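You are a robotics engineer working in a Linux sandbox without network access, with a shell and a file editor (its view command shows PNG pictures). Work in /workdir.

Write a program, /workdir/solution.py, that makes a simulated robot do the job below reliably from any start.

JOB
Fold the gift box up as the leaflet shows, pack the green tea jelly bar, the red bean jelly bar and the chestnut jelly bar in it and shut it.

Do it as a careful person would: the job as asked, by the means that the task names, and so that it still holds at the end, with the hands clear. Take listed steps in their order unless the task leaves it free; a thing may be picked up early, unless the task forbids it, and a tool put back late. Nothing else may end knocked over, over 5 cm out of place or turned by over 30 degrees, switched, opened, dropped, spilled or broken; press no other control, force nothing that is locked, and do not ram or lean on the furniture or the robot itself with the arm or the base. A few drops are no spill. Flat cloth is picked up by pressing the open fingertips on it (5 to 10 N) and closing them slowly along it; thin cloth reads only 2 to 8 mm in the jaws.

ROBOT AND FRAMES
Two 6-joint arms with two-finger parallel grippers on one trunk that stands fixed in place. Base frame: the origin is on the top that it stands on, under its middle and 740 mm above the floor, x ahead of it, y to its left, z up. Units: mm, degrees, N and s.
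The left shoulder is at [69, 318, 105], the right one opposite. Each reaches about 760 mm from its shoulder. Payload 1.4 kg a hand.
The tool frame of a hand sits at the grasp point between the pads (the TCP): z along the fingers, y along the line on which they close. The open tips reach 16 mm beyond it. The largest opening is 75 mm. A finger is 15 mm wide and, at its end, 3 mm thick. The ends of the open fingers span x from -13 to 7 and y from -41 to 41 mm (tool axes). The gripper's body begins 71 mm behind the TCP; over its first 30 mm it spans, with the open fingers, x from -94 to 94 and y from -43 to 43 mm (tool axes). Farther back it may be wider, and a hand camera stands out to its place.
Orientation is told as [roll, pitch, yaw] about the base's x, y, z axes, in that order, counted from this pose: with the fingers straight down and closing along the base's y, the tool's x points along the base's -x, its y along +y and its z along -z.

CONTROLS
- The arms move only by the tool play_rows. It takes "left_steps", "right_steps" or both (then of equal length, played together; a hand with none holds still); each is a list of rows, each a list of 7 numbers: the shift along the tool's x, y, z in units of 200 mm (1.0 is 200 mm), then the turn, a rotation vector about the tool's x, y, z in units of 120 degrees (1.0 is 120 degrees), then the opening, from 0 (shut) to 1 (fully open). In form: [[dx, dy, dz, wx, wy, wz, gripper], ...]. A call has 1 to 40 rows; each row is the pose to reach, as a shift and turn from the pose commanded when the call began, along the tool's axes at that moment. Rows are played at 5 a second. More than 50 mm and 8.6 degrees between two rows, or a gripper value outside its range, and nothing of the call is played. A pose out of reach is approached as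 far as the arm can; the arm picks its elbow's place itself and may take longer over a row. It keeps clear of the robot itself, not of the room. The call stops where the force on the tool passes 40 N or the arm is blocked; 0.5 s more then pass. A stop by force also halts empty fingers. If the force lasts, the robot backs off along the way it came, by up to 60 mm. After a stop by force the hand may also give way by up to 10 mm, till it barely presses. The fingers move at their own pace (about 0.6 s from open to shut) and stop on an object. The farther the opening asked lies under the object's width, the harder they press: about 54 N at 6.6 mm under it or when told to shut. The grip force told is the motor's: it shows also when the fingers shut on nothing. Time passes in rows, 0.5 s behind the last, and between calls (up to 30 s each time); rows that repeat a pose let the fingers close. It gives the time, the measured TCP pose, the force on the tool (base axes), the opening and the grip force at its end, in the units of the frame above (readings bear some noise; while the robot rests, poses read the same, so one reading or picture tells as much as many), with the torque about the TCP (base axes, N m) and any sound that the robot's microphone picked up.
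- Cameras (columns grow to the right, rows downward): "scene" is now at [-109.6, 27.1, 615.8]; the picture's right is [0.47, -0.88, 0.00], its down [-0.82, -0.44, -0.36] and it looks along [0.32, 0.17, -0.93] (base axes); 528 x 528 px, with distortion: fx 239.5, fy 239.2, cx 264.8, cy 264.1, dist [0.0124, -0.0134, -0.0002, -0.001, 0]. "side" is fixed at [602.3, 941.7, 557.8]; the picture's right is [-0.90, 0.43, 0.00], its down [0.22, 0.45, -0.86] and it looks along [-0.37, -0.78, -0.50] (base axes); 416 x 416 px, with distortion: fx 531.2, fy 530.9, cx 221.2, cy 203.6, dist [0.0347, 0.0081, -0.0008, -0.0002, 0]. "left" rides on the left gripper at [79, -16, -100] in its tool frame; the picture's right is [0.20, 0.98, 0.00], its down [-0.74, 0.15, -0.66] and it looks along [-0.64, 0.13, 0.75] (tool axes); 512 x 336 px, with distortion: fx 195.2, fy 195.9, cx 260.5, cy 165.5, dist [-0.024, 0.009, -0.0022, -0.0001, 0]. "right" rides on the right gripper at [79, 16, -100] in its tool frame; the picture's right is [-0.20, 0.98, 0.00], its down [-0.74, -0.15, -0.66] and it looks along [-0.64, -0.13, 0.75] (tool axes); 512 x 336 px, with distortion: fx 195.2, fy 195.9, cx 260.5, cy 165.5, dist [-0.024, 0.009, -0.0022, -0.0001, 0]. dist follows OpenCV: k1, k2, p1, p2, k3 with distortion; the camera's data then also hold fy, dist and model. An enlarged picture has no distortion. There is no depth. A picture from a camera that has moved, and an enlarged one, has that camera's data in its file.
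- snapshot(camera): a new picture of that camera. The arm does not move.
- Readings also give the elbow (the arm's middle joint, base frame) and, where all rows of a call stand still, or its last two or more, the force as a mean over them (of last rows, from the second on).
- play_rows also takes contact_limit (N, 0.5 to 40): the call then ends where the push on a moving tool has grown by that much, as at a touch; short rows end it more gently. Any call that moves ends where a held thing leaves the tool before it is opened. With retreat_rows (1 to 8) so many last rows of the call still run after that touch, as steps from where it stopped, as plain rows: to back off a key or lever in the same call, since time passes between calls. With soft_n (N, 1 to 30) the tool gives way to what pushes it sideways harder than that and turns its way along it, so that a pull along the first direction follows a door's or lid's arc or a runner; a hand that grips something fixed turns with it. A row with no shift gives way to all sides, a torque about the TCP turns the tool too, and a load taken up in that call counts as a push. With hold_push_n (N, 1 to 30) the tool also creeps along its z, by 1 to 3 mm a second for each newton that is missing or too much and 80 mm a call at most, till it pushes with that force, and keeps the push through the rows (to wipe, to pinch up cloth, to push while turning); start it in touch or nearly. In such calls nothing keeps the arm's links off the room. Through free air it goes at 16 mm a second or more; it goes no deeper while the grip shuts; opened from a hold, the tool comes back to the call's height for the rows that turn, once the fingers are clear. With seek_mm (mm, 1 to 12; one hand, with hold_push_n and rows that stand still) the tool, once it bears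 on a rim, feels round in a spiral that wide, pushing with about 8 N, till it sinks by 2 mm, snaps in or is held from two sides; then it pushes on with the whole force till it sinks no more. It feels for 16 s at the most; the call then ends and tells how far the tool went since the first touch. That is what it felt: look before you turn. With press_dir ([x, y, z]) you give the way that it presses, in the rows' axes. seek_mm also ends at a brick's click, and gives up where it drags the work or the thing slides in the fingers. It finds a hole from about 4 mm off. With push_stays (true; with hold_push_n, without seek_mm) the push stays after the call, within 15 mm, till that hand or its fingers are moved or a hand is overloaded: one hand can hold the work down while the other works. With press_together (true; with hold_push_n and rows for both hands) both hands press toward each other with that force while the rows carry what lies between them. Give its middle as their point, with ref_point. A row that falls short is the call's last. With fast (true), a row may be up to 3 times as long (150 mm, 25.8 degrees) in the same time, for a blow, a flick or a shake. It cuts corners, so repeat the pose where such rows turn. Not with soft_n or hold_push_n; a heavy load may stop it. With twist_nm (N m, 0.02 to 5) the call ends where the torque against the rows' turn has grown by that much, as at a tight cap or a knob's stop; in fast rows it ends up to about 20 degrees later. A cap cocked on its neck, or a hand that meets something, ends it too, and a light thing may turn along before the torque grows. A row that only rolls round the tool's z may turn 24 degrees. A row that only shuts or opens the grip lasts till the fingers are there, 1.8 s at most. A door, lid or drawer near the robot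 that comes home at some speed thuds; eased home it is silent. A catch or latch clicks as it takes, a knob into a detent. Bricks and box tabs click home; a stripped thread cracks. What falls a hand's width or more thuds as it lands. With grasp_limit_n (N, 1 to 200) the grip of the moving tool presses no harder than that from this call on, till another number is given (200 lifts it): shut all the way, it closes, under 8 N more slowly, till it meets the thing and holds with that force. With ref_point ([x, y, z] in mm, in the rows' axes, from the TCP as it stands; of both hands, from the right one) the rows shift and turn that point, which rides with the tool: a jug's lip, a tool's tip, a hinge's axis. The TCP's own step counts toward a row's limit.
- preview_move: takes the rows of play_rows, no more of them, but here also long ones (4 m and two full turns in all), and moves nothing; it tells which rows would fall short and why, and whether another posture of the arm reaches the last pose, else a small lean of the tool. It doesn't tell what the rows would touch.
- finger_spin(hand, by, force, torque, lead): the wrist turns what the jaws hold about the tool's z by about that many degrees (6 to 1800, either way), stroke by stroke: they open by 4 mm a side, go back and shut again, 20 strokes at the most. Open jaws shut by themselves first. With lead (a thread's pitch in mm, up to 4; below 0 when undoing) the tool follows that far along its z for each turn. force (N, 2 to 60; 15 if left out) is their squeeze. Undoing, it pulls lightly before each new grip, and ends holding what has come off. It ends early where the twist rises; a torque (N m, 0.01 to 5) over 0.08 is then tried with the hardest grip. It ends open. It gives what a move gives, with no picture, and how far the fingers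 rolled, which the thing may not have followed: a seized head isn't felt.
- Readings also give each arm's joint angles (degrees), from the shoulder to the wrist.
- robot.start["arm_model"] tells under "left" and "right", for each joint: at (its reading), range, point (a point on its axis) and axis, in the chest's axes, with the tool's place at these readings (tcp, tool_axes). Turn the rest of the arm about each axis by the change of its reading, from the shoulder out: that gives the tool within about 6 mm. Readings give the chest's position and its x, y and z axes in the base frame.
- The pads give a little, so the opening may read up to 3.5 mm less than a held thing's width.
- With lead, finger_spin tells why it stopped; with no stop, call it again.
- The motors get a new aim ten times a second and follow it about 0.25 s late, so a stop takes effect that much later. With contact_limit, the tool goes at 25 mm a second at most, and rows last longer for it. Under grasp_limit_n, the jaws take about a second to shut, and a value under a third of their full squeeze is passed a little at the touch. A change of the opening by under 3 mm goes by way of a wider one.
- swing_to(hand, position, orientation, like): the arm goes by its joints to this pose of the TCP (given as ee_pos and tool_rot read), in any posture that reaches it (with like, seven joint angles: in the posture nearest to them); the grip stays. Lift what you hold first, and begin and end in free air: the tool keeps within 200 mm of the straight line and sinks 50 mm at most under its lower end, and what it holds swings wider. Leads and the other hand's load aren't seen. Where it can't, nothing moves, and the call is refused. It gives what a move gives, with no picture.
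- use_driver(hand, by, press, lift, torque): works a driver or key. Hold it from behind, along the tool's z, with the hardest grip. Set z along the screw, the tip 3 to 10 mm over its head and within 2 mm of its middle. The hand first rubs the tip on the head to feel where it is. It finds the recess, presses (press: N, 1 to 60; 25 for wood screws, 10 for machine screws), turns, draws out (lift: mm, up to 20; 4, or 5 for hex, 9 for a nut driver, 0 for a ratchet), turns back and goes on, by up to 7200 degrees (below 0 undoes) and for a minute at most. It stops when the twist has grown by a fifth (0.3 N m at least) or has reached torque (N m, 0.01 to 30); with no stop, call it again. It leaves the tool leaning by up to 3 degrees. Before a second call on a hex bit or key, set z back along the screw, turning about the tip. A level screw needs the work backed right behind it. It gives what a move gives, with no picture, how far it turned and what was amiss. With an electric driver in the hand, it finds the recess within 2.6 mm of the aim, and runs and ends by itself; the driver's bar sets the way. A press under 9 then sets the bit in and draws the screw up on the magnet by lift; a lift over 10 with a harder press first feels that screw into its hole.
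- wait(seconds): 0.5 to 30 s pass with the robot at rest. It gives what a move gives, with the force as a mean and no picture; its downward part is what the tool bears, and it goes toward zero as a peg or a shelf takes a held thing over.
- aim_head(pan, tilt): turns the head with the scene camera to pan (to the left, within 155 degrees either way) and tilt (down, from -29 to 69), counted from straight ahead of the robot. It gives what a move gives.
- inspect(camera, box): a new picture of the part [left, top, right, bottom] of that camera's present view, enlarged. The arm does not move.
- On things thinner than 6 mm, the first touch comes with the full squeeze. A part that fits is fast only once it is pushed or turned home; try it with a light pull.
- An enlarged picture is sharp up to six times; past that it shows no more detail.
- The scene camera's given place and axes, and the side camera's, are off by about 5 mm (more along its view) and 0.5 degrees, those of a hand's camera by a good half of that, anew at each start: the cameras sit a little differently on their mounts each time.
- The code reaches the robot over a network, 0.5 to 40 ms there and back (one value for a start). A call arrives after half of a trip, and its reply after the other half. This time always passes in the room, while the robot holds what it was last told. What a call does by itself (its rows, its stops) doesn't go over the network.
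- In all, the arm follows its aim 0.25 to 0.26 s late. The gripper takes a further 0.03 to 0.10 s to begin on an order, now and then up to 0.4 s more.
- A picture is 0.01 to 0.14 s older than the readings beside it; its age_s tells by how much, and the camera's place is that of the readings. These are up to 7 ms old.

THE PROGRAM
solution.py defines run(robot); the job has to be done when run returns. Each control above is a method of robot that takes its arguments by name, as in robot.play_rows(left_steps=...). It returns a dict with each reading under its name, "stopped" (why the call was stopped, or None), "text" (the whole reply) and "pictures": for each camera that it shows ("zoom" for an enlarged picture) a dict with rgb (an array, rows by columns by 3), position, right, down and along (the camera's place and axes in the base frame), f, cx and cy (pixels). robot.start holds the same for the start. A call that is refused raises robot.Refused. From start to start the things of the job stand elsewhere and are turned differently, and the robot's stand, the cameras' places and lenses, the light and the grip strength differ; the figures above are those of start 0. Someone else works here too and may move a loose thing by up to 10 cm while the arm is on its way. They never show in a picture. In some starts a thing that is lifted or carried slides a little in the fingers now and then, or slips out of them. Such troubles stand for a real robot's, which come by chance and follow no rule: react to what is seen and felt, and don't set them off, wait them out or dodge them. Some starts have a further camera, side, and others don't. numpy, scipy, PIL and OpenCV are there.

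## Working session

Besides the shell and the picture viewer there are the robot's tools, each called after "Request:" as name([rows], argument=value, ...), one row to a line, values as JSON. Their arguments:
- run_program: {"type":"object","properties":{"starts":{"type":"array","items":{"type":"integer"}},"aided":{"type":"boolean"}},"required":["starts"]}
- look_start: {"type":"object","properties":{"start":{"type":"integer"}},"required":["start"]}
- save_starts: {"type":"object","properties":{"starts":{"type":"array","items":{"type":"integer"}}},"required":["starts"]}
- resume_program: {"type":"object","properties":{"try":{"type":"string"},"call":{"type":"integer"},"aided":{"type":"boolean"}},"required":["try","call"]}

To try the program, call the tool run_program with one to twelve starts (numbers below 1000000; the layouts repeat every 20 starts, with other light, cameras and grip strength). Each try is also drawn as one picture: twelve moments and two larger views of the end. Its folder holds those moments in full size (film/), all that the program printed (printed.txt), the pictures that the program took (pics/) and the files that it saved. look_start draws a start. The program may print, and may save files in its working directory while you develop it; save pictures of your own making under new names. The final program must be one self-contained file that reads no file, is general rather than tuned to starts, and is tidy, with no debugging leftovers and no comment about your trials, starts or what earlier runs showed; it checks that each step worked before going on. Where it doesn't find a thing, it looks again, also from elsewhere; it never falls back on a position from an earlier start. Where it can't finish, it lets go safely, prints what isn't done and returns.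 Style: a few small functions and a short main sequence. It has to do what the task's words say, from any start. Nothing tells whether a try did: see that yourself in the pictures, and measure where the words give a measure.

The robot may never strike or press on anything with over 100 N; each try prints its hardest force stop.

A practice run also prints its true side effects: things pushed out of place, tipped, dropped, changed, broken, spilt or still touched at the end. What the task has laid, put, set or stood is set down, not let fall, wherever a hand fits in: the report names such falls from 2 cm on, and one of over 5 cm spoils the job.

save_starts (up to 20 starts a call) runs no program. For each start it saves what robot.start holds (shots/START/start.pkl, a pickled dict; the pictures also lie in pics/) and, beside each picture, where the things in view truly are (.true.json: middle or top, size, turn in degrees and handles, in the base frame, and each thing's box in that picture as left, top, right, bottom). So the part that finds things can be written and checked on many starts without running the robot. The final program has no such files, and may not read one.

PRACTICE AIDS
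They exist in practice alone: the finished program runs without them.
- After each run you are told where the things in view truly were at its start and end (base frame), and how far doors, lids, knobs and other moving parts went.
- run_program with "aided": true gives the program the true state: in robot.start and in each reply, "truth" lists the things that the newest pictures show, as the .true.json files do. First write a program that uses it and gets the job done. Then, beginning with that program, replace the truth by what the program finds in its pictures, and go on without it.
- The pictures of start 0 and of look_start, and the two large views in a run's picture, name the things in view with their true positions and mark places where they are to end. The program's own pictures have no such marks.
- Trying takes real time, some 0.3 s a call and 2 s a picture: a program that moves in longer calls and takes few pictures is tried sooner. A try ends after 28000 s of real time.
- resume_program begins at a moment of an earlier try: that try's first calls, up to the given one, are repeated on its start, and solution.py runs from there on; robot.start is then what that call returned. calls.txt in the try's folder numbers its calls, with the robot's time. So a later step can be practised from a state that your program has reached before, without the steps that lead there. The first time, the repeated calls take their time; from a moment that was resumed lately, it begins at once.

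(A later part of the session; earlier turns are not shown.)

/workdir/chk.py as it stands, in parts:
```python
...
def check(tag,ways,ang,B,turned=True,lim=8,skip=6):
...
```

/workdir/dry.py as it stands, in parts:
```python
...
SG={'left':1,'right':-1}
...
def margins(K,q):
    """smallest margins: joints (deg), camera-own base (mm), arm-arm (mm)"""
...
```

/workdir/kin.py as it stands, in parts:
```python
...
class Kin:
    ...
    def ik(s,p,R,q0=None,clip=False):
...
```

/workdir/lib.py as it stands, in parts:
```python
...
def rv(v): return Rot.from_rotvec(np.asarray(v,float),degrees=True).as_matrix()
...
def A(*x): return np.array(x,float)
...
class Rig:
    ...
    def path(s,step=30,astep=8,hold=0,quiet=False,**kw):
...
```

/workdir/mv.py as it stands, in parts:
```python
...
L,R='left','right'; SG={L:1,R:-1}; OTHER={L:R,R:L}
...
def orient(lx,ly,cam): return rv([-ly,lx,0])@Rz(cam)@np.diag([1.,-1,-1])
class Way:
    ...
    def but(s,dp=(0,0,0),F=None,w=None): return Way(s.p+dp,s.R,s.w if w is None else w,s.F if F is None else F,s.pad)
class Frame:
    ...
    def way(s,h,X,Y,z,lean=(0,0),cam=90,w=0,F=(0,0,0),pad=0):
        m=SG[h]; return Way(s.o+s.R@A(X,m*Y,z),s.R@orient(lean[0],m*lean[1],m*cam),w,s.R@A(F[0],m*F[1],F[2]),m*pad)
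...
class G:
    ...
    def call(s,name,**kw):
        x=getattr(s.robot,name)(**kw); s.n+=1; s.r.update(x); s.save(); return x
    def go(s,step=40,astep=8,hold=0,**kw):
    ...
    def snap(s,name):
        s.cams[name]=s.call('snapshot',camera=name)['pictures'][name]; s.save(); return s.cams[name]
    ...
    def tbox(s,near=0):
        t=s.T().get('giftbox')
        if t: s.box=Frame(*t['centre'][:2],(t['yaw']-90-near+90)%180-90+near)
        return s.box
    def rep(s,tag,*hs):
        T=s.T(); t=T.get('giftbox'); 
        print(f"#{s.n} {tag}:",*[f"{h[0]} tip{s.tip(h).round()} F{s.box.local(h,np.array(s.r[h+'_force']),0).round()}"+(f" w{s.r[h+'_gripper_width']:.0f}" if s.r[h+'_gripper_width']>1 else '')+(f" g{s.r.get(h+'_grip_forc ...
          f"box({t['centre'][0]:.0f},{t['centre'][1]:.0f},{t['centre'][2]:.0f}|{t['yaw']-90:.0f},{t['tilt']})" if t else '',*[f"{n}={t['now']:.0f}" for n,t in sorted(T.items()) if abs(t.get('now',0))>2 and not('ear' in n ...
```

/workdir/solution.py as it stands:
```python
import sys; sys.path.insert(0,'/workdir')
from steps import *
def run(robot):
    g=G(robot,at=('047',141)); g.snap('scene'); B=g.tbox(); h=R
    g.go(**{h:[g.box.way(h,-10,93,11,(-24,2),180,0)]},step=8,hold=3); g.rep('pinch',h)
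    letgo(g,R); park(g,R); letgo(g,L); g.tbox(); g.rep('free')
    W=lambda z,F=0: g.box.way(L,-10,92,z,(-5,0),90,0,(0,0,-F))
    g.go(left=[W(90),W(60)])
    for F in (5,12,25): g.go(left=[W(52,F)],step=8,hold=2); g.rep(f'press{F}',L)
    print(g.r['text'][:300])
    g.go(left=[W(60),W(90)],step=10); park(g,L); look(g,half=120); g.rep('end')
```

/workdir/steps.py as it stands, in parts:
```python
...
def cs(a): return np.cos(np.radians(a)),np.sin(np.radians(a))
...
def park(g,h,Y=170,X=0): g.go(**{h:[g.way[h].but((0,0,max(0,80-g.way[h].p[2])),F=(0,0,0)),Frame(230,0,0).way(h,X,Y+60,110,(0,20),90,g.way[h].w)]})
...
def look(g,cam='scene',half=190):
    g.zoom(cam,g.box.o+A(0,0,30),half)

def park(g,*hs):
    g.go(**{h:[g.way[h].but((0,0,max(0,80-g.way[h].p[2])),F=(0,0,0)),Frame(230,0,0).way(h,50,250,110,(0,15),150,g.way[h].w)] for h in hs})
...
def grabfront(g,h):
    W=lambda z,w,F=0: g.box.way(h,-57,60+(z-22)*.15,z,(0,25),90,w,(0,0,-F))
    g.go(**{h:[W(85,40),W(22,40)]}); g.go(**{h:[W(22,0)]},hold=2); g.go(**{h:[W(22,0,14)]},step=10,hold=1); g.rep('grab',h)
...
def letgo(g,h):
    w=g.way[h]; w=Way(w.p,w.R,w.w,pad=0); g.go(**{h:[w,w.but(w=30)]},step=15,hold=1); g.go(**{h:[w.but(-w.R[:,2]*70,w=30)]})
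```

Request:
resume_program(try="047_start0", call=141, aided=true)

```text
start 0: the program ran to its end; ended at 302 s after 14 calls; force stops 0; side effects: none; picture: runs/048_start0/film.png
truly, at the start (base frame, mm): gift box middle [205.0, 98.0, 1.0], turned 85.0 degrees; green tea jelly bar middle [217.0, 413.0, 13.0], turned 3.0 degrees; gift box inside top [201.0, 98.0, 2.0], turned 85.0 degrees; red bean jelly bar middle [217.0, 485.0, 13.0], turned -4.0 degrees; chestnut jelly bar middle [217.0, 557.0, 13.0], turned 2.0 degrees; sweets tray middle [217.0, 485.0, 6.0], turned 0.0 degrees; gift box left front ear middle [275.0, -26.0, 1.0], turned to -0.0 degrees (shut 90.0, open 0.0); gift box left inner wall middle [190.0, -80.0, 1.0], turned to 0.0 degrees (shut 90.0, open 0.0); gift box left wall top middle [192.0, -52.0, 1.0], turned to 0.0 degrees (shut 90.0, open 0.0); gift box left outer wall middle [195.0, -24.0, 1.0], turned to -0.0 degrees (shut 90.0, open 0.0); gift box right inner wall middle [221.0, 275.0, 1.0], turned to 0.0 degrees (shut 90.0, open 0.0); gift box right wall top middle [218.0, 248.0, 1.0], turned to 0.0 degrees (shut 90.0, open 0.0); gift box left back ear middle [115.0, -13.0, 1.0], turned to 0.0 degrees (shut 90.0, open 0.0); gift box front wall middle [287.0, 91.0, 1.0], turned to 0.0 degrees (shut 90.0, open 0.0); gift box right outer wall middle [216.0, 219.0, 1.0], turned to 0.0 degrees (shut 90.0, open 0.0); gift box right back ear middle [135.0, 222.0, 1.0], turned to 0.0 degrees (shut 90.0, open 0.0)
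truly, at the end (base frame, mm): gift box middle [267.0, -40.0, 1.0], turned -90.0 degrees; green tea jelly bar middle [217.0, 413.0, 13.0], turned 3.0 degrees; gift box inside top [271.0, -40.0, 2.0], turned -90.0 degrees; red bean jelly bar middle [217.0, 485.0, 13.0], turned -4.0 degrees; chestnut jelly bar middle [217.0, 557.0, 13.0], turned 2.0 degrees; gift box right lid wing middle [325.0, -147.0, 110.0], turned to 0.1 degrees (shut 90.0, open 0.0); gift box right wall top middle [267.0, -134.0, 53.0], turned to 81.3 degrees (shut 90.0, open 0.0); gift box right outer wall middle [267.0, -136.0, 27.0], turned to 89.5 degrees (shut 90.0, open 0.0); gift box right inner wall middle [267.0, -131.0, 28.0], turned to 97.8 degrees (shut 90.0, open 0.0); gift box right back ear middle [299.0, -134.0, 26.0], turned to 89.5 degrees (shut 90.0, open 0.0); gift box right front ear middle [235.0, -134.0, 26.0], turned to 89.5 degrees (shut 90.0, open 0.0); gift box left lid wing middle [325.0, 66.0, 110.0], turned to -0.9 degrees (shut 90.0, open 0.0); gift box lid middle [325.0, -40.0, 108.0], turned to 1.1 degrees (shut 90.0, open 0.0); gift box left wall top middle [267.0, 54.0, 53.0], turned to 89.3 degrees (shut 90.0, open 0.0); gift box tuck flap middle [326.0, -40.0, 186.0], turned to -0.5 degrees (shut 90.0, open 0.0); gift box left outer wall middle [267.0, 56.0, 27.0], turned to 89.5 degrees (shut 90.0, open 0.0)
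truly, parts that move: gift box left front ear turns from 90 (shut) to 0 (open) degrees: -0 at the start, -0 to 89.8 on the way, 89.5 at the end; gift box left inner wall turns from 90 (shut) to 0 (open) degrees: 0 at the start, 0 to 103.4 on the way, 89.9 at the end; gift box left wall top turns from 90 (shut) to 0 (open) degrees: 0 at the start, 0 to 89.3 on the way, 89.3 at the end; gift box left outer wall turns from 90 (shut) to 0 (open) degrees: -0 at the start, -0 to 90.4 on the way, 89.5 at the end; gift box right inner wall turns from 90 (shut) to 0 (open) degrees: 0 at the start, 0 to 103.4 on the way, 97.8 at the end; gift box right wall top turns from 90 (shut) to 0 (open) degrees: 0 at the start, -0.7 to 81.3 on the way, 81.3 at the end; gift box left back ear turns from 90 (shut) to 0 (open) degrees: 0 at the start, 0 to 89.8 on the way, 89.5 at the end; gift box front wall turns from 90 (shut) to 0 (open) degrees: 0 at the start, 0 to 89.1 on the way, 89 at the end
#143 pinch: r tip[-9. 96. 11.] F[-0. -2. -0.] w6 g54 box(267,-41,2|-180,0) Linner=103 Louter=90 Lwalltop=77 Rinner=103 Router=90 Rwalltop=78 front=89
#148 free: box(267,-40,1|-180,0) Louter=90 Lwalltop=81 Rinner=99 Router=90 Rwalltop=80 front=89
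#150 press5: l tip[-14.  95.  51.] F[-1.  0. -1.] g37 box(267,-40,1|-180,0) Lwalltop=81 Rinner=99 Router=90 Rwalltop=80 back=88 front=89
!! ['heard: click, click'] None
#151 press12: l tip[-13.  94.  49.] F[ 0. -1.  9.] g37 box(267,-40,1|-180,0) Lwalltop=81 Rinner=90 Router=90 Rwalltop=89 back=88 front=89
#152 press25: l tip[-14.  94.  48.] F[-1. -0. 20.] g37 box(267,-40,1|-180,0) Lwalltop=81 Rinner=90 Router=90 Rwalltop=89 back=88 front=89
clock: 297.6
left_ee_pos: [252.2, 54.6, 70.8]
left_tool_rot: [6.1, 0.3, -88.7]
left_force: [-0.8, -0.5, 19.8]
left_mean force: [0.09, -0.14, 20.0]
left_moment: [-0.05, 0.05, 0.0]
left_gripper_width: 0.0
left_grip_force: 36.6
left_joint angles: [58.9, 15.1, 0.0, 100.1, 62.0, 95.4, -30.0]
left_elbow: 
#155 end: box(267,-40,1|-180,0) Linner=98 Louter=90 Lwalltop=81 Router=90 Rwalltop=89
```

```bash
cd /workdir
cat >> steps.py <<'E'
def click(g,h):
    W=lambda z,F=0: g.box.way(h,-10,92,z,(-5,0),90,0,(0,0,-F))
    g.go(**{h:[W(85),W(60)]}); g.go(**{h:[W(52,2),W(50,16)]},step=8,hold=2); g.rep('click',h); g.go(**{h:[W(56),W(85)]},step=15)
def onlid(phi,s,d,t=0):
    """(X,z) of a point s along the lid and d in front of it, lid closed by phi"""
    c,n=cs(phi); return 57-s*n-d*c,52.5+s*c-d*n
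def wingway(g,h,a,s=38,d=29):
    c,n=cs(a); I=lambda *v: np.interp(a,[-20,20,55,85,120,150,180],v); t=I(8,7,6,5,4,2,1)
    X,z=onlid(I(0,10,7,2,-4,-2,0),s,d*n-t*c); N=I(0,2.5,3,3,3,2,0)
    return g.box.way(h,X,88+d*c+t*n,z,(I(8,5,0,-3,-3,-2,0),55),I(180,170,130,92,90,90,90),I(0,0,0,44,44,28,0),(-N*c,-N*n,0),-1)
def tuckway(g,h,phi,lam,w=0,d=26):
    X,z=onlid(phi,108.5,0); c,n=cs(lam)
    return g.box.way(h,X-d*n,35,z+d*c,(-lam,0),90,w)
def forkway(g,h,phi,s,d,w):
    X,z=onlid(phi,s,d); w_=g.box.way(h,X,25+(s-78)*.4,z,(0,0),90,w,pad=-1); w_.R=g.box.R@rv([0,-phi,0])@orient(0,25*SG[h],90*SG[h]); return w_
def shutway(g,h,phi,N=1.6,s=85):
    I=lambda *v: np.interp(phi,[-25,0,30,60,90],v); X,z=onlid(phi,s,-5); c,n=cs(phi)
    return g.box.way(h,X,55,z,(I(15,18,10,0,-5),I(52,48,38,25,15)),180,0,(-N*c,0,-N*n))
E
cat > t7.py <<'E'
from chk import *
from steps import *
import dry
class g: box=Frame(250,0,0)
B=g.box; base=dict(front=90,back=90,fearL=90,fearR=90,bearL=90,bearR=90,outerL=90,outerR=90,topL=90,topR=90,innerL=90,innerR=90)
hold=B.way(R,-57,60,22,(0,25),90,2)
def C(tag,w,**ang):
    q={h:K[h].ik(x.p-x.R@x.t,x.R,A(-30*SG[h],20,110,50,60,0))[0] for h,x in ((L,w),(R,hold))}
    check(tag+str({k:round(v) for k,v in dry.margins(K,q).items() if v<12}),{L:w},{**base,**ang},B,lim=5)
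for a in (-20,0,20,55,85,120,150,180): C(f'wing{a}',wingway(g,L,a),wingR=max(a,0),lid=np.interp(a,[0,20,55,85,120,150,180],[0,10,7,2,-4,-2,0]))
base.update(wingL=93,wingR=93)
for phi,lam in ((0,15),(15,15),(0,35),(-20,55),(-40,70),(-45,80)): C(f'tuck{phi},{lam}',tuckway(g,L,phi,lam),lid=phi,tuck=lam-phi)
for phi in (-10,0,10):
  for s,d,w,th in ((135,28,70,62),(108,28,60,90),(78,22,44,140),(78,3,4,178)): C(f'fork{phi},{s}',forkway(g,L,phi,s,d,w),lid=phi,tuck=th)
for phi in (-25,0,30,60,90): C(f'shut{phi}',shutway(g,L,phi),lid=phi,tuck=105)
E
python3 t7.py | sed 's/\[ */[/g;s/\.  */ /g'
```

```text
wing-20{} | l q[7 17 109 56 34 6.]
wing0{} | l q[7 13 113 54 35 2.] | f+-wingR 1 | f--wingR 1
wing20{} | l q[8 8 118 50 35 -1.] | f+-wingR 5 | f--wingR 4
wing55{} | l q[13 -6 128 40 37 -27.]
wing85{} | l q[19 -11 131 32 40 -56.] | f--wingR 1
wing120{} | l q[22 -10 130 28 42 -53.] | f--wingR 2
wing150{} | l q[25 -8 129 26 43 -51.] | f+-tuck 4 | f--wingR 0
wing180{} | l q[25 -6 127 28 42 -51.] | f+-lid -1 | f+-tuck -1 | f+-wingR -1 | f--lid -1 | f--tuck -1 | f--wingR -1
tuck0,15{'lJ4': 1, 'arms04': -1} | l q[58 21 64 87 103 -33.] IKFAIL | f+-tuck -0 | f--tuck -0
tuck15,15{'lJ4': 4, 'arms04': -16} | l q[62 17 70 86 103 -29.] IKFAIL | f+-tuck -0 | f--tuck -0
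tuck0,35{'arms04': -29} | l q[67 9 86 70 122 -27.] | f+-tuck -0 | f--tuck -0
tuck-20,55{'arms04': -41} | l q[70 5 105 44 140 -33.] | f+-tuck -0 | f--tuck -0
tuck-40,70{'arms44': -64} | l q[68 6 123 5 151 -49.] | f+-tuck -1 | f--tuck -1
tuck-45,80{'arms44': -52} | l q[69 11 134 -29 157 -66.] | f+-tuck -1 | f--tuck -1
fork-10,135{'lJ4': -6} | l q[34 25 57 91 64 -52.] IKFAIL
fork-10,108{'lJ4': 11} | l q[37 22 68 82 64 -49.]
fork-10,78{} | l q[39 21 76 74 65 -47.] | f--tuck 0
fork-10,78{} | l q[39 20 77 74 65 -47.] | f+-lid 1 | f+-tuck 1 | f--lid 1 | f--tuck 0
fork0,135{} | l q[40 11 75 77 71 -47.]
fork0,108{} | l q[42 10 83 70 72 -45.]
fork0,78{} | l q[44 10 89 63 72 -44.] | f--tuck 0
fork0,78{} | l q[44 10 90 63 72 -43.] | f+-lid 1 | f+-tuck 1 | f--lid 1 | f--tuck 0
fork10,135{} | l q[47 -1 90 66 80 -43.]
fork10,108{} | l q[48 -1 96 59 81 -42.]
fork10,78{'arms04': 9} | l q[49 1 101 52 81 -41.] | f--tuck 0
fork10,78{'arms04': 8} | l q[50 1 101 52 81 -41.] | f+-lid 1 | f+-tuck 1 | f--lid 1 | f--tuck 0
shut-25{} | l q[16 26 88 66 36 16.] | f+-lid -1 | f+-tuck 0 | f+-wingR -0 | f--lid -1 | f--tuck -1 | f--wingR 4
shut0{} | l q[19 21 92 70 39 18.] | f+-lid -1 | f+-wingR 3 | f--lid 0 | f--tuck 3
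shut30{} | l q[26 6 105 60 52 29.] | f+-lid 2 | f--lid 5
shut60{} | l q[38 -4 115 53 70 40.]
shut90{} | l q[47 -2 120 48 83 47.]
```

```bash
cd /workdir; python3 - <<'E'
s=open('/workdir/steps.py').read()
s=s.replace("    return g.box.way(h,X-d*n,35,z+d*c,(-lam,0),90,w)","    w_=g.box.way(h,X-d*n,40,z+d*c,w=w); w_.R=g.box.R@rv([0,-lam,0])@orient(0,35*SG[h],90*SG[h]); return w_")
s=s.replace("orient(0,25*SG[h],90*SG[h])","orient(0,32*SG[h],90*SG[h])").replace("I(15,18,10,0,-5),I(52,48,38,25,15)","I(30,22,10,0,-5),I(56,52,38,25,15)")
open('/workdir/steps.py','w').write(s)
E
python3 t7.py | sed 's/\[ */[/g;s/\.  */ /g' | tail -23 | grep -v 'fork0\|fork10'
```

```text
tuck0,15{} | l q[44 -8 101 52 75 -46.] | f+-tuck -0 | f--tuck -0
tuck15,15{} | l q[48 -13 106 51 77 -42.] | f+-tuck -0 | f--tuck -0
tuck0,35{} | l q[55 -21 120 34 93 -48.] | f+-tuck -0 | f--tuck -0
tuck-20,55{} | l q[57 -24 137 6 105 -60.] | f+-tuck -0 | f--tuck -0
tuck-40,70{} | l q[56 -17 152 -28 108 -73.] | f+-tuck -1 | f--tuck -1
tuck-45,80{'lelbow': 11} | l q[56 -6 160 -55 110 -81.] | f+-tuck -1 | f--tuck -1 | f--wingR 2
fork-10,135{'lJ4': 9} | l q[32 20 66 84 58 -52.]
fork-10,108{} | l q[34 17 76 75 59 -50.] | f--tuck 4
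fork-10,78{} | l q[36 16 84 67 59 -47.] | f--tuck -1
fork-10,78{} | l q[36 16 84 67 59 -47.] | f+-lid 1 | f+-tuck 1 | f--lid 1 | f--tuck 0
shut-25{'lJ4': -5} | l q[15 42 71 91 29 1.] IKFAIL | f+-lid -1 | f+-tuck 4 | f+-wingR 4 | f--lid -1 | f--tuck -0 | f--wingR 4
shut0{} | l q[18 24 90 73 34 14.] | f+-lid -0 | f+-wingR 4 | f--lid 1
shut30{} | l q[26 6 105 60 52 29.] | f+-lid 2 | f--lid 5
shut60{} | l q[38 -4 115 53 70 40.]
shut90{} | l q[47 -2 120 48 83 47.]
```

```bash
cd /workdir; cat >> steps.py <<'E'
def along(w,d,**k): return w.but(-w.R[:,2]*d,F=(0,0,0),**k)
def wing(g,h):
    B=g.box; w=wingway(g,h,-20); out=w.but(B.R@A(0,SG[h]*60,20))
    g.go(**{h:[out,w]})
    for As in ((0,20,40),(55,70,85),(100,120,135,150)):
        g.go(**{h:[wingway(g,h,a) for a in As]},step=14); g.rep(f'wing{As[-1]}',h); look(g,'side',150)
    g.go(**{h:[wingway(g,h,a) for a in (165,180)]},step=10,hold=5); g.rep('pinch',h)
    w=wingway(g,h,85).but(F=(0,0,0))
    g.go(**{h:[wingway(g,h,a).but(F=(0,0,0)) for a in (150,120)]+[w,along(w,70)]},step=20); g.rep('rest',h)
def tuck(g,h):
    w=tuckway(g,h,0,15,56); g.go(**{h:[along(w,60).but(g.box.R@A(0,SG[h]*60,-20)),along(w,45),w]}); g.go(**{h:[w.but(w=0)]},hold=2); g.rep('grip',h); look(g,'side',170)
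    g.go(**{h:[tuckway(g,h,*a) for a in ((-5,35),(-20,55),(-32,65),(-42,74))]},step=15,hold=5); g.rep('bent',h); look(g,'side',170)
    g.go(**{h:[tuckway(g,h,*a) for a in ((-30,60),(-12,50))]},step=20); g.rep('back',h)
    w=g.way[h].but(w=40); g.go(**{h:[w]},hold=1); g.go(**{h:[along(w,45)]}); g.rep('rest',h); look(g,'side',170)
def fork(g,h,phi=-8):
    W=lambda *a: forkway(g,h,phi,*a)
    g.go(**{h:[along(W(140,28,70),25),W(135,28,70)]}); g.go(**{h:[W(108,28,62),W(90,26,52),W(78,20,40)]},step=14); g.rep('fork',h); look(g,'side',170)
    g.go(**{h:[W(78,2,0)]},step=10,hold=2); g.rep('pinch',h); g.go(**{h:[forkway(g,h,12,78,2,0)]},step=15); g.call('wait',seconds=12); g.rep('dwell',h)
    W=lambda *a: forkway(g,h,4,*a)
    g.go(**{h:[W(78,20,40),W(100,28,56),along(W(125,28,56),30)]},step=20); g.rep('rest',h); look(g,'side',170)
def shut(g,h):
    o=OTHER[h]; B=g.box; P=lambda z,F=0: B.way(o,-52,45,z,(-40,25),90,0,(0,0,-F))
    g.go(**{o:[P(80).but(B.R@A(-25,0,0)),P(58)]}); g.go(**{o:[P(48,3),P(46,9)]},step=8,hold=1); g.rep('stop',o)
    w=shutway(g,h,-10,0); g.go(**{h:[w.but(B.R@A(-20,SG[h]*110,10)),w]})
    for As in ((0,15,30),(40,50),(60,68)):
        if As[0]==60: g.go(**{o:[P(58),P(80).but(B.R@A(-30,SG[o]*70,0))]},step=20)
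        g.go(**{h:[shutway(g,h,a) for a in As]},step=15); g.rep(f'shut{As[-1]}',h); look(g,'side',170)
    g.go(**{h:[shutway(g,h,a) for a in (78,86,90)]},step=12,hold=2); g.rep('shut',h)
    g.go(**{h:[shutway(g,h,91,6)]},step=12,hold=3); g.rep('press',h)
    g.go(**{h:[along(g.way[h],70)]},step=20); g.call('wait',seconds=3); g.rep('rest',h); look(g,'side',170)
E
cat > solution.py <<'E'
import sys; sys.path.insert(0,'/workdir')
from steps import *
def run(robot):
    g=G(robot,at=('048',155)); g.snap('scene'); B=g.tbox()
    click(g,R); park(g,R); grabfront(g,L); g.tbox(); wing(g,R); letgo(g,L); park(g,L); g.tbox(); grabfront(g,R); g.tbox(); wing(g,L)
    tuck(g,L); fork(g,L); letgo(g,R); g.tbox(); shut(g,L)
E
python3 dry.py 267 -40 180 2>&1
```

```text
WARN ['fork:183', 'run:6'] 9 rows {'lJ4': (-8, 8)}
WARN ['shut:189', 'run:6'] 5 rows {'rcam': (-6, 5)}
WARN ['shut:190', 'run:6'] 17 rows {'rcam': (-6, 17), 'lJ4': (-15, 14)}
WARN ['shut:193', 'run:6'] 6 rows {'rcam': (-6, 6)}
WARN ['shut:193', 'run:6'] 4 rows {'rcam': (-6, 4)}
WARN ['shut:192', 'run:6'] 6 rows {'rcam': (-36, 6)}
WARN ['shut:193', 'run:6'] 3 rows {'rcam': (-36, 1)}
WARN ['shut:194', 'run:6'] 7 rows {'rcam': (-36, 1)}
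WARN ['shut:195', 'run:6'] 4 rows {'rcam': (-36, 1)}
WARN ['shut:196', 'run:6'] 5 rows {'rcam': (-36, 1)}
sim s 102 calls 48
```

```bash
cd /workdir && ls && cat solution.py && cat mv.py
```

```text
__pycache__
boxm.py
cal0.pkl
chk.py
dry.py
fit.py
fit0.pkl
grip.py
kin.py
lib.py
mv.py
pics
runs
shots
solution.py
start0
steps.py
t1.py
t2.py
t3.py
t4.py
t5.py
t6.py
t7.py
t8.py
tmp
viz.py
import sys; sys.path.insert(0,'/workdir')
from steps import *
def run(robot):
    g=G(robot,at=('048',155)); g.snap('scene'); B=g.tbox()
    click(g,R); park(g,R); grabfront(g,L); g.tbox(); wing(g,R); letgo(g,L); park(g,L); g.tbox(); grabfront(g,R); g.tbox(); wing(g,L)
    tuck(g,L); fork(g,L); letgo(g,R); g.tbox(); shut(g,L)
import numpy as np, pickle
from lib import rv,logR,A,rpy2R,project,short,OFF0,KP
from kin import Kin
np.set_printoptions(precision=1,suppress=True,linewidth=200)
L,R='left','right'; SG={L:1,R:-1}; OTHER={L:R,R:L}
TIP=A(-3,0,16)
def Rz(a): return rv([0,0,a])
def orient(lx,ly,cam): return rv([-ly,lx,0])@Rz(cam)@np.diag([1.,-1,-1])
class Way:
    def __init__(s,p,R,w=0,F=(0,0,0),pad=0): s.p=np.array(p,float); s.R=R; s.w=w; s.F=np.array(F,float); s.pad=pad; s.t=TIP+A(0,pad*w/2,0)
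    def mix(a,b,t): return Way(a.p+(b.p-a.p)*t,a.R@rv(logR(a.R.T@b.R)*t),a.w+(b.w-a.w)*t,a.F+(b.F-a.F)*t,a.pad+(b.pad-a.pad)*t)
    def but(s,dp=(0,0,0),F=None,w=None): return Way(s.p+dp,s.R,s.w if w is None else w,s.F if F is None else F,s.pad)
class Frame:
    def __init__(s,x,y,yaw,z=0): s.o=A(x,y,z); s.R=Rz(yaw); s.yaw=yaw
    def way(s,h,X,Y,z,lean=(0,0),cam=90,w=0,F=(0,0,0),pad=0):
        m=SG[h]; return Way(s.o+s.R@A(X,m*Y,z),s.R@orient(lean[0],m*lean[1],m*cam),w,s.R@A(F[0],m*F[1],F[2]),m*pad)
    def local(s,h,p,point=True): return s.R.T@(p-s.o*point)*A(1,SG[h],1)
class G:
    def __init__(s,robot,off=OFF0,at=None):
        s.robot=robot; s.r=dict(robot.start); s.cams=dict(robot.start.get('pictures',{})); s.off=off
        st=pickle.load(open('/workdir/shots/0/start.pkl','rb')); s.k={h:Kin(st,h) for h in (L,R)}
        s.cmd={}; s.way={}; s.box=Frame(0,0,0); s.sounds=[]; s.strict=True
        for h in (L,R): s.sync(h)
        if at:
            s.cmd,s.way=pickle.load(open(f'/workdir/runs/{at[0]}_start0/st{at[1]}.pkl','rb'))
        s.n=at[1] if at else 0
    def sync(s,h):
        s.cmd[h]=(np.array(s.r[h+'_ee_pos']),rpy2R(s.r[h+'_tool_rot'])); p,Rm=s.true(h)
        s.way[h]=Way(p,Rm,s.way[h].w if h in s.way else s.r[h+'_gripper_width'])
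    def q(s,h):
        return s.k[h].ik(np.array(s.r[h+'_ee_pos']),rpy2R(s.r[h+'_tool_rot']),np.array(s.r[h+'_joint angles'])[[0,1,3,4,5,6]])[0]
    def true(s,h,pad=0):
        p,Rm=s.k[h].fk(s.q(h)+s.off[h]); return p+Rm@(TIP+A(0,pad*s.r[h+'_gripper_width']/2,0)),Rm
    def tip(s,h): return s.box.local(h,s.true(h,s.way[h].pad)[0])
    def aim(s,h,w,q0):
        k=s.k[h]; q,e=k.ik(w.p-w.R@w.t,w.R,q0)
        qc=q+np.degrees(k.jac(q)[2].T@np.r_[w.F,np.cross(w.R@w.t,w.F)]/1000/KP)-s.off[h]
        if e>1 or k.margin(qc).min()<0: print('IK!',h,w.p,qc,round(e))
        return k.fk(qc),q
    def call(s,name,**kw):
        x=getattr(s.robot,name)(**kw); s.n+=1; s.r.update(x); s.save(); return x
    def go(s,step=40,astep=8,hold=0,**kw):
        W={h:[s.way[h]]+list(kw.pop(h)) for h in (L,R) if h in kw}; rows={h:[] for h in W}; q={h:s.q(h) for h in W}
        N=max(map(len,W.values()))
        for h in W: W[h]+=[W[h][-1]]*(N-len(W[h]))
        for i in range(1,N):
            ends={h:(rows[h][-1][1] if rows[h] else s.cmd[h],s.aim(h,w[i],q[h])[0]) for h,w in W.items()}
            n=int(np.ceil(max(max(.1,(np.linalg.norm(w[i].p-w[i-1].p)+np.linalg.norm(w[i].t-w[i-1].t)+2*np.linalg.norm(w[i].F-w[i-1].F))/step,abs(w[i].w-w[i-1].w)/step,np.linalg.norm(ends[h][1][0]-ends[h][0][0])/45,np.linalg.norm(logR(ends[h][0][1].T@ends[h][1][1]))/min(astep,7.5)) for h,w in W.items())))
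            while True:
                seg={h:[(x,s.aim(h,x,q[h])) for x in (w[i-1].mix(w[i],k/n) for k in range(1,n+1))] for h,w in W.items()}
                cc={h:[ends[h][0]]+[c for _,(c,_) in seg[h]] for h in W}
                if all(np.linalg.norm(a[0]-b[0])<49 and np.linalg.norm(logR(a[1].T@b[1]))<8.4 for h in W for a,b in zip(cc[h],cc[h][1:])): break
                n+=1
                if n>60: raise RuntimeError('jump')
            for h in W: rows[h]+=[(x,c) for x,(c,_) in seg[h]]; q[h]=seg[h][-1][1][1]
        for h in W: rows[h]+=[rows[h][-1]]*hold
        N=len(next(iter(rows.values()))); i=0
        while i<N:
            n=min(40,N-i)
            while any(np.linalg.norm(logR(s.cmd[h][1].T@c[1]))>110 for h in W for _,c in rows[h][i:i+n]): n-=1
            args={}
            for h in W:
                p0,R0=s.cmd[h]
                args[h+'_steps']=[[float(v) for v in (*(R0.T@(p-p0)/200),*(logR(R0.T@Rm)/120),min(1,max(0,x.w/75)))] for x,(p,Rm) in rows[h][i:i+n]]
            x=s.call('play_rows',**args,**kw); i+=n
            for h in W: s.way[h],s.cmd[h]=rows[h][i-1]
            bad=[l for l in x['text'].split('\n') if 'reach' in l or 'sound' in l or 'heard' in l or 'click' in l]
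            if bad or x['stopped']: print('!!',bad,x['stopped'])
            fail=x['stopped'] or any('reach' in b for b in bad)
            if fail:
                for h in W: s.sync(h)
            pickle.dump((s.cmd,s.way),open(f'st{s.n}.pkl','wb'))
            if fail:
                if s.strict: s.rep('STOP',L,R); raise SystemError('stop')
                return False
        return True
    def snap(s,name):
        s.cams[name]=s.call('snapshot',camera=name)['pictures'][name]; s.save(); return s.cams[name]
    def save(s): pickle.dump((s.cmd,s.way),open(f'st{s.n}.pkl','wb'))
    def zoom(s,name,P,half):
        if name not in s.cams: s.snap(name)
        c=s.cams[name]; u=project(c,P); k=half*c['f']/((np.array(P)-c['position'])@c['along']); H,W=c['rgb'].shape[:2]
        k=min(k,H/2-1); u=np.clip(u,k,[W-k,H-k])
        x=s.call('inspect',camera=name,box=[int(u[0]-k),int(u[1]-k),int(u[0]+k),int(u[1]+k)]); s.save(); return x['pictures']['zoom']
    def T(s): return {short(t['name']):t for t in s.r.get('truth',[])}
    def ang(s,n): return s.T().get(n,{}).get('now',-99)
    def tbox(s,near=0):
        t=s.T().get('giftbox')
        if t: s.box=Frame(*t['centre'][:2],(t['yaw']-90-near+90)%180-90+near)
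        return s.box
    def rep(s,tag,*hs):
        T=s.T(); t=T.get('giftbox'); 
        print(f"#{s.n} {tag}:",*[f"{h[0]} tip{s.tip(h).round()} F{s.box.local(h,np.array(s.r[h+'_force']),0).round()}"+(f" w{s.r[h+'_gripper_width']:.0f}" if s.r[h+'_gripper_width']>1 else '')+(f" g{s.r.get(h+'_grip_force',0):.0f}" if s.r.get(h+'_grip_force',0)>1 else '') for h in hs],
          f"box({t['centre'][0]:.0f},{t['centre'][1]:.0f},{t['centre'][2]:.0f}|{t['yaw']-90:.0f},{t['tilt']})" if t else '',*[f"{n}={t['now']:.0f}" for n,t in sorted(T.items()) if abs(t.get('now',0))>2 and not('ear' in n and 86<t['now']<92)])
```

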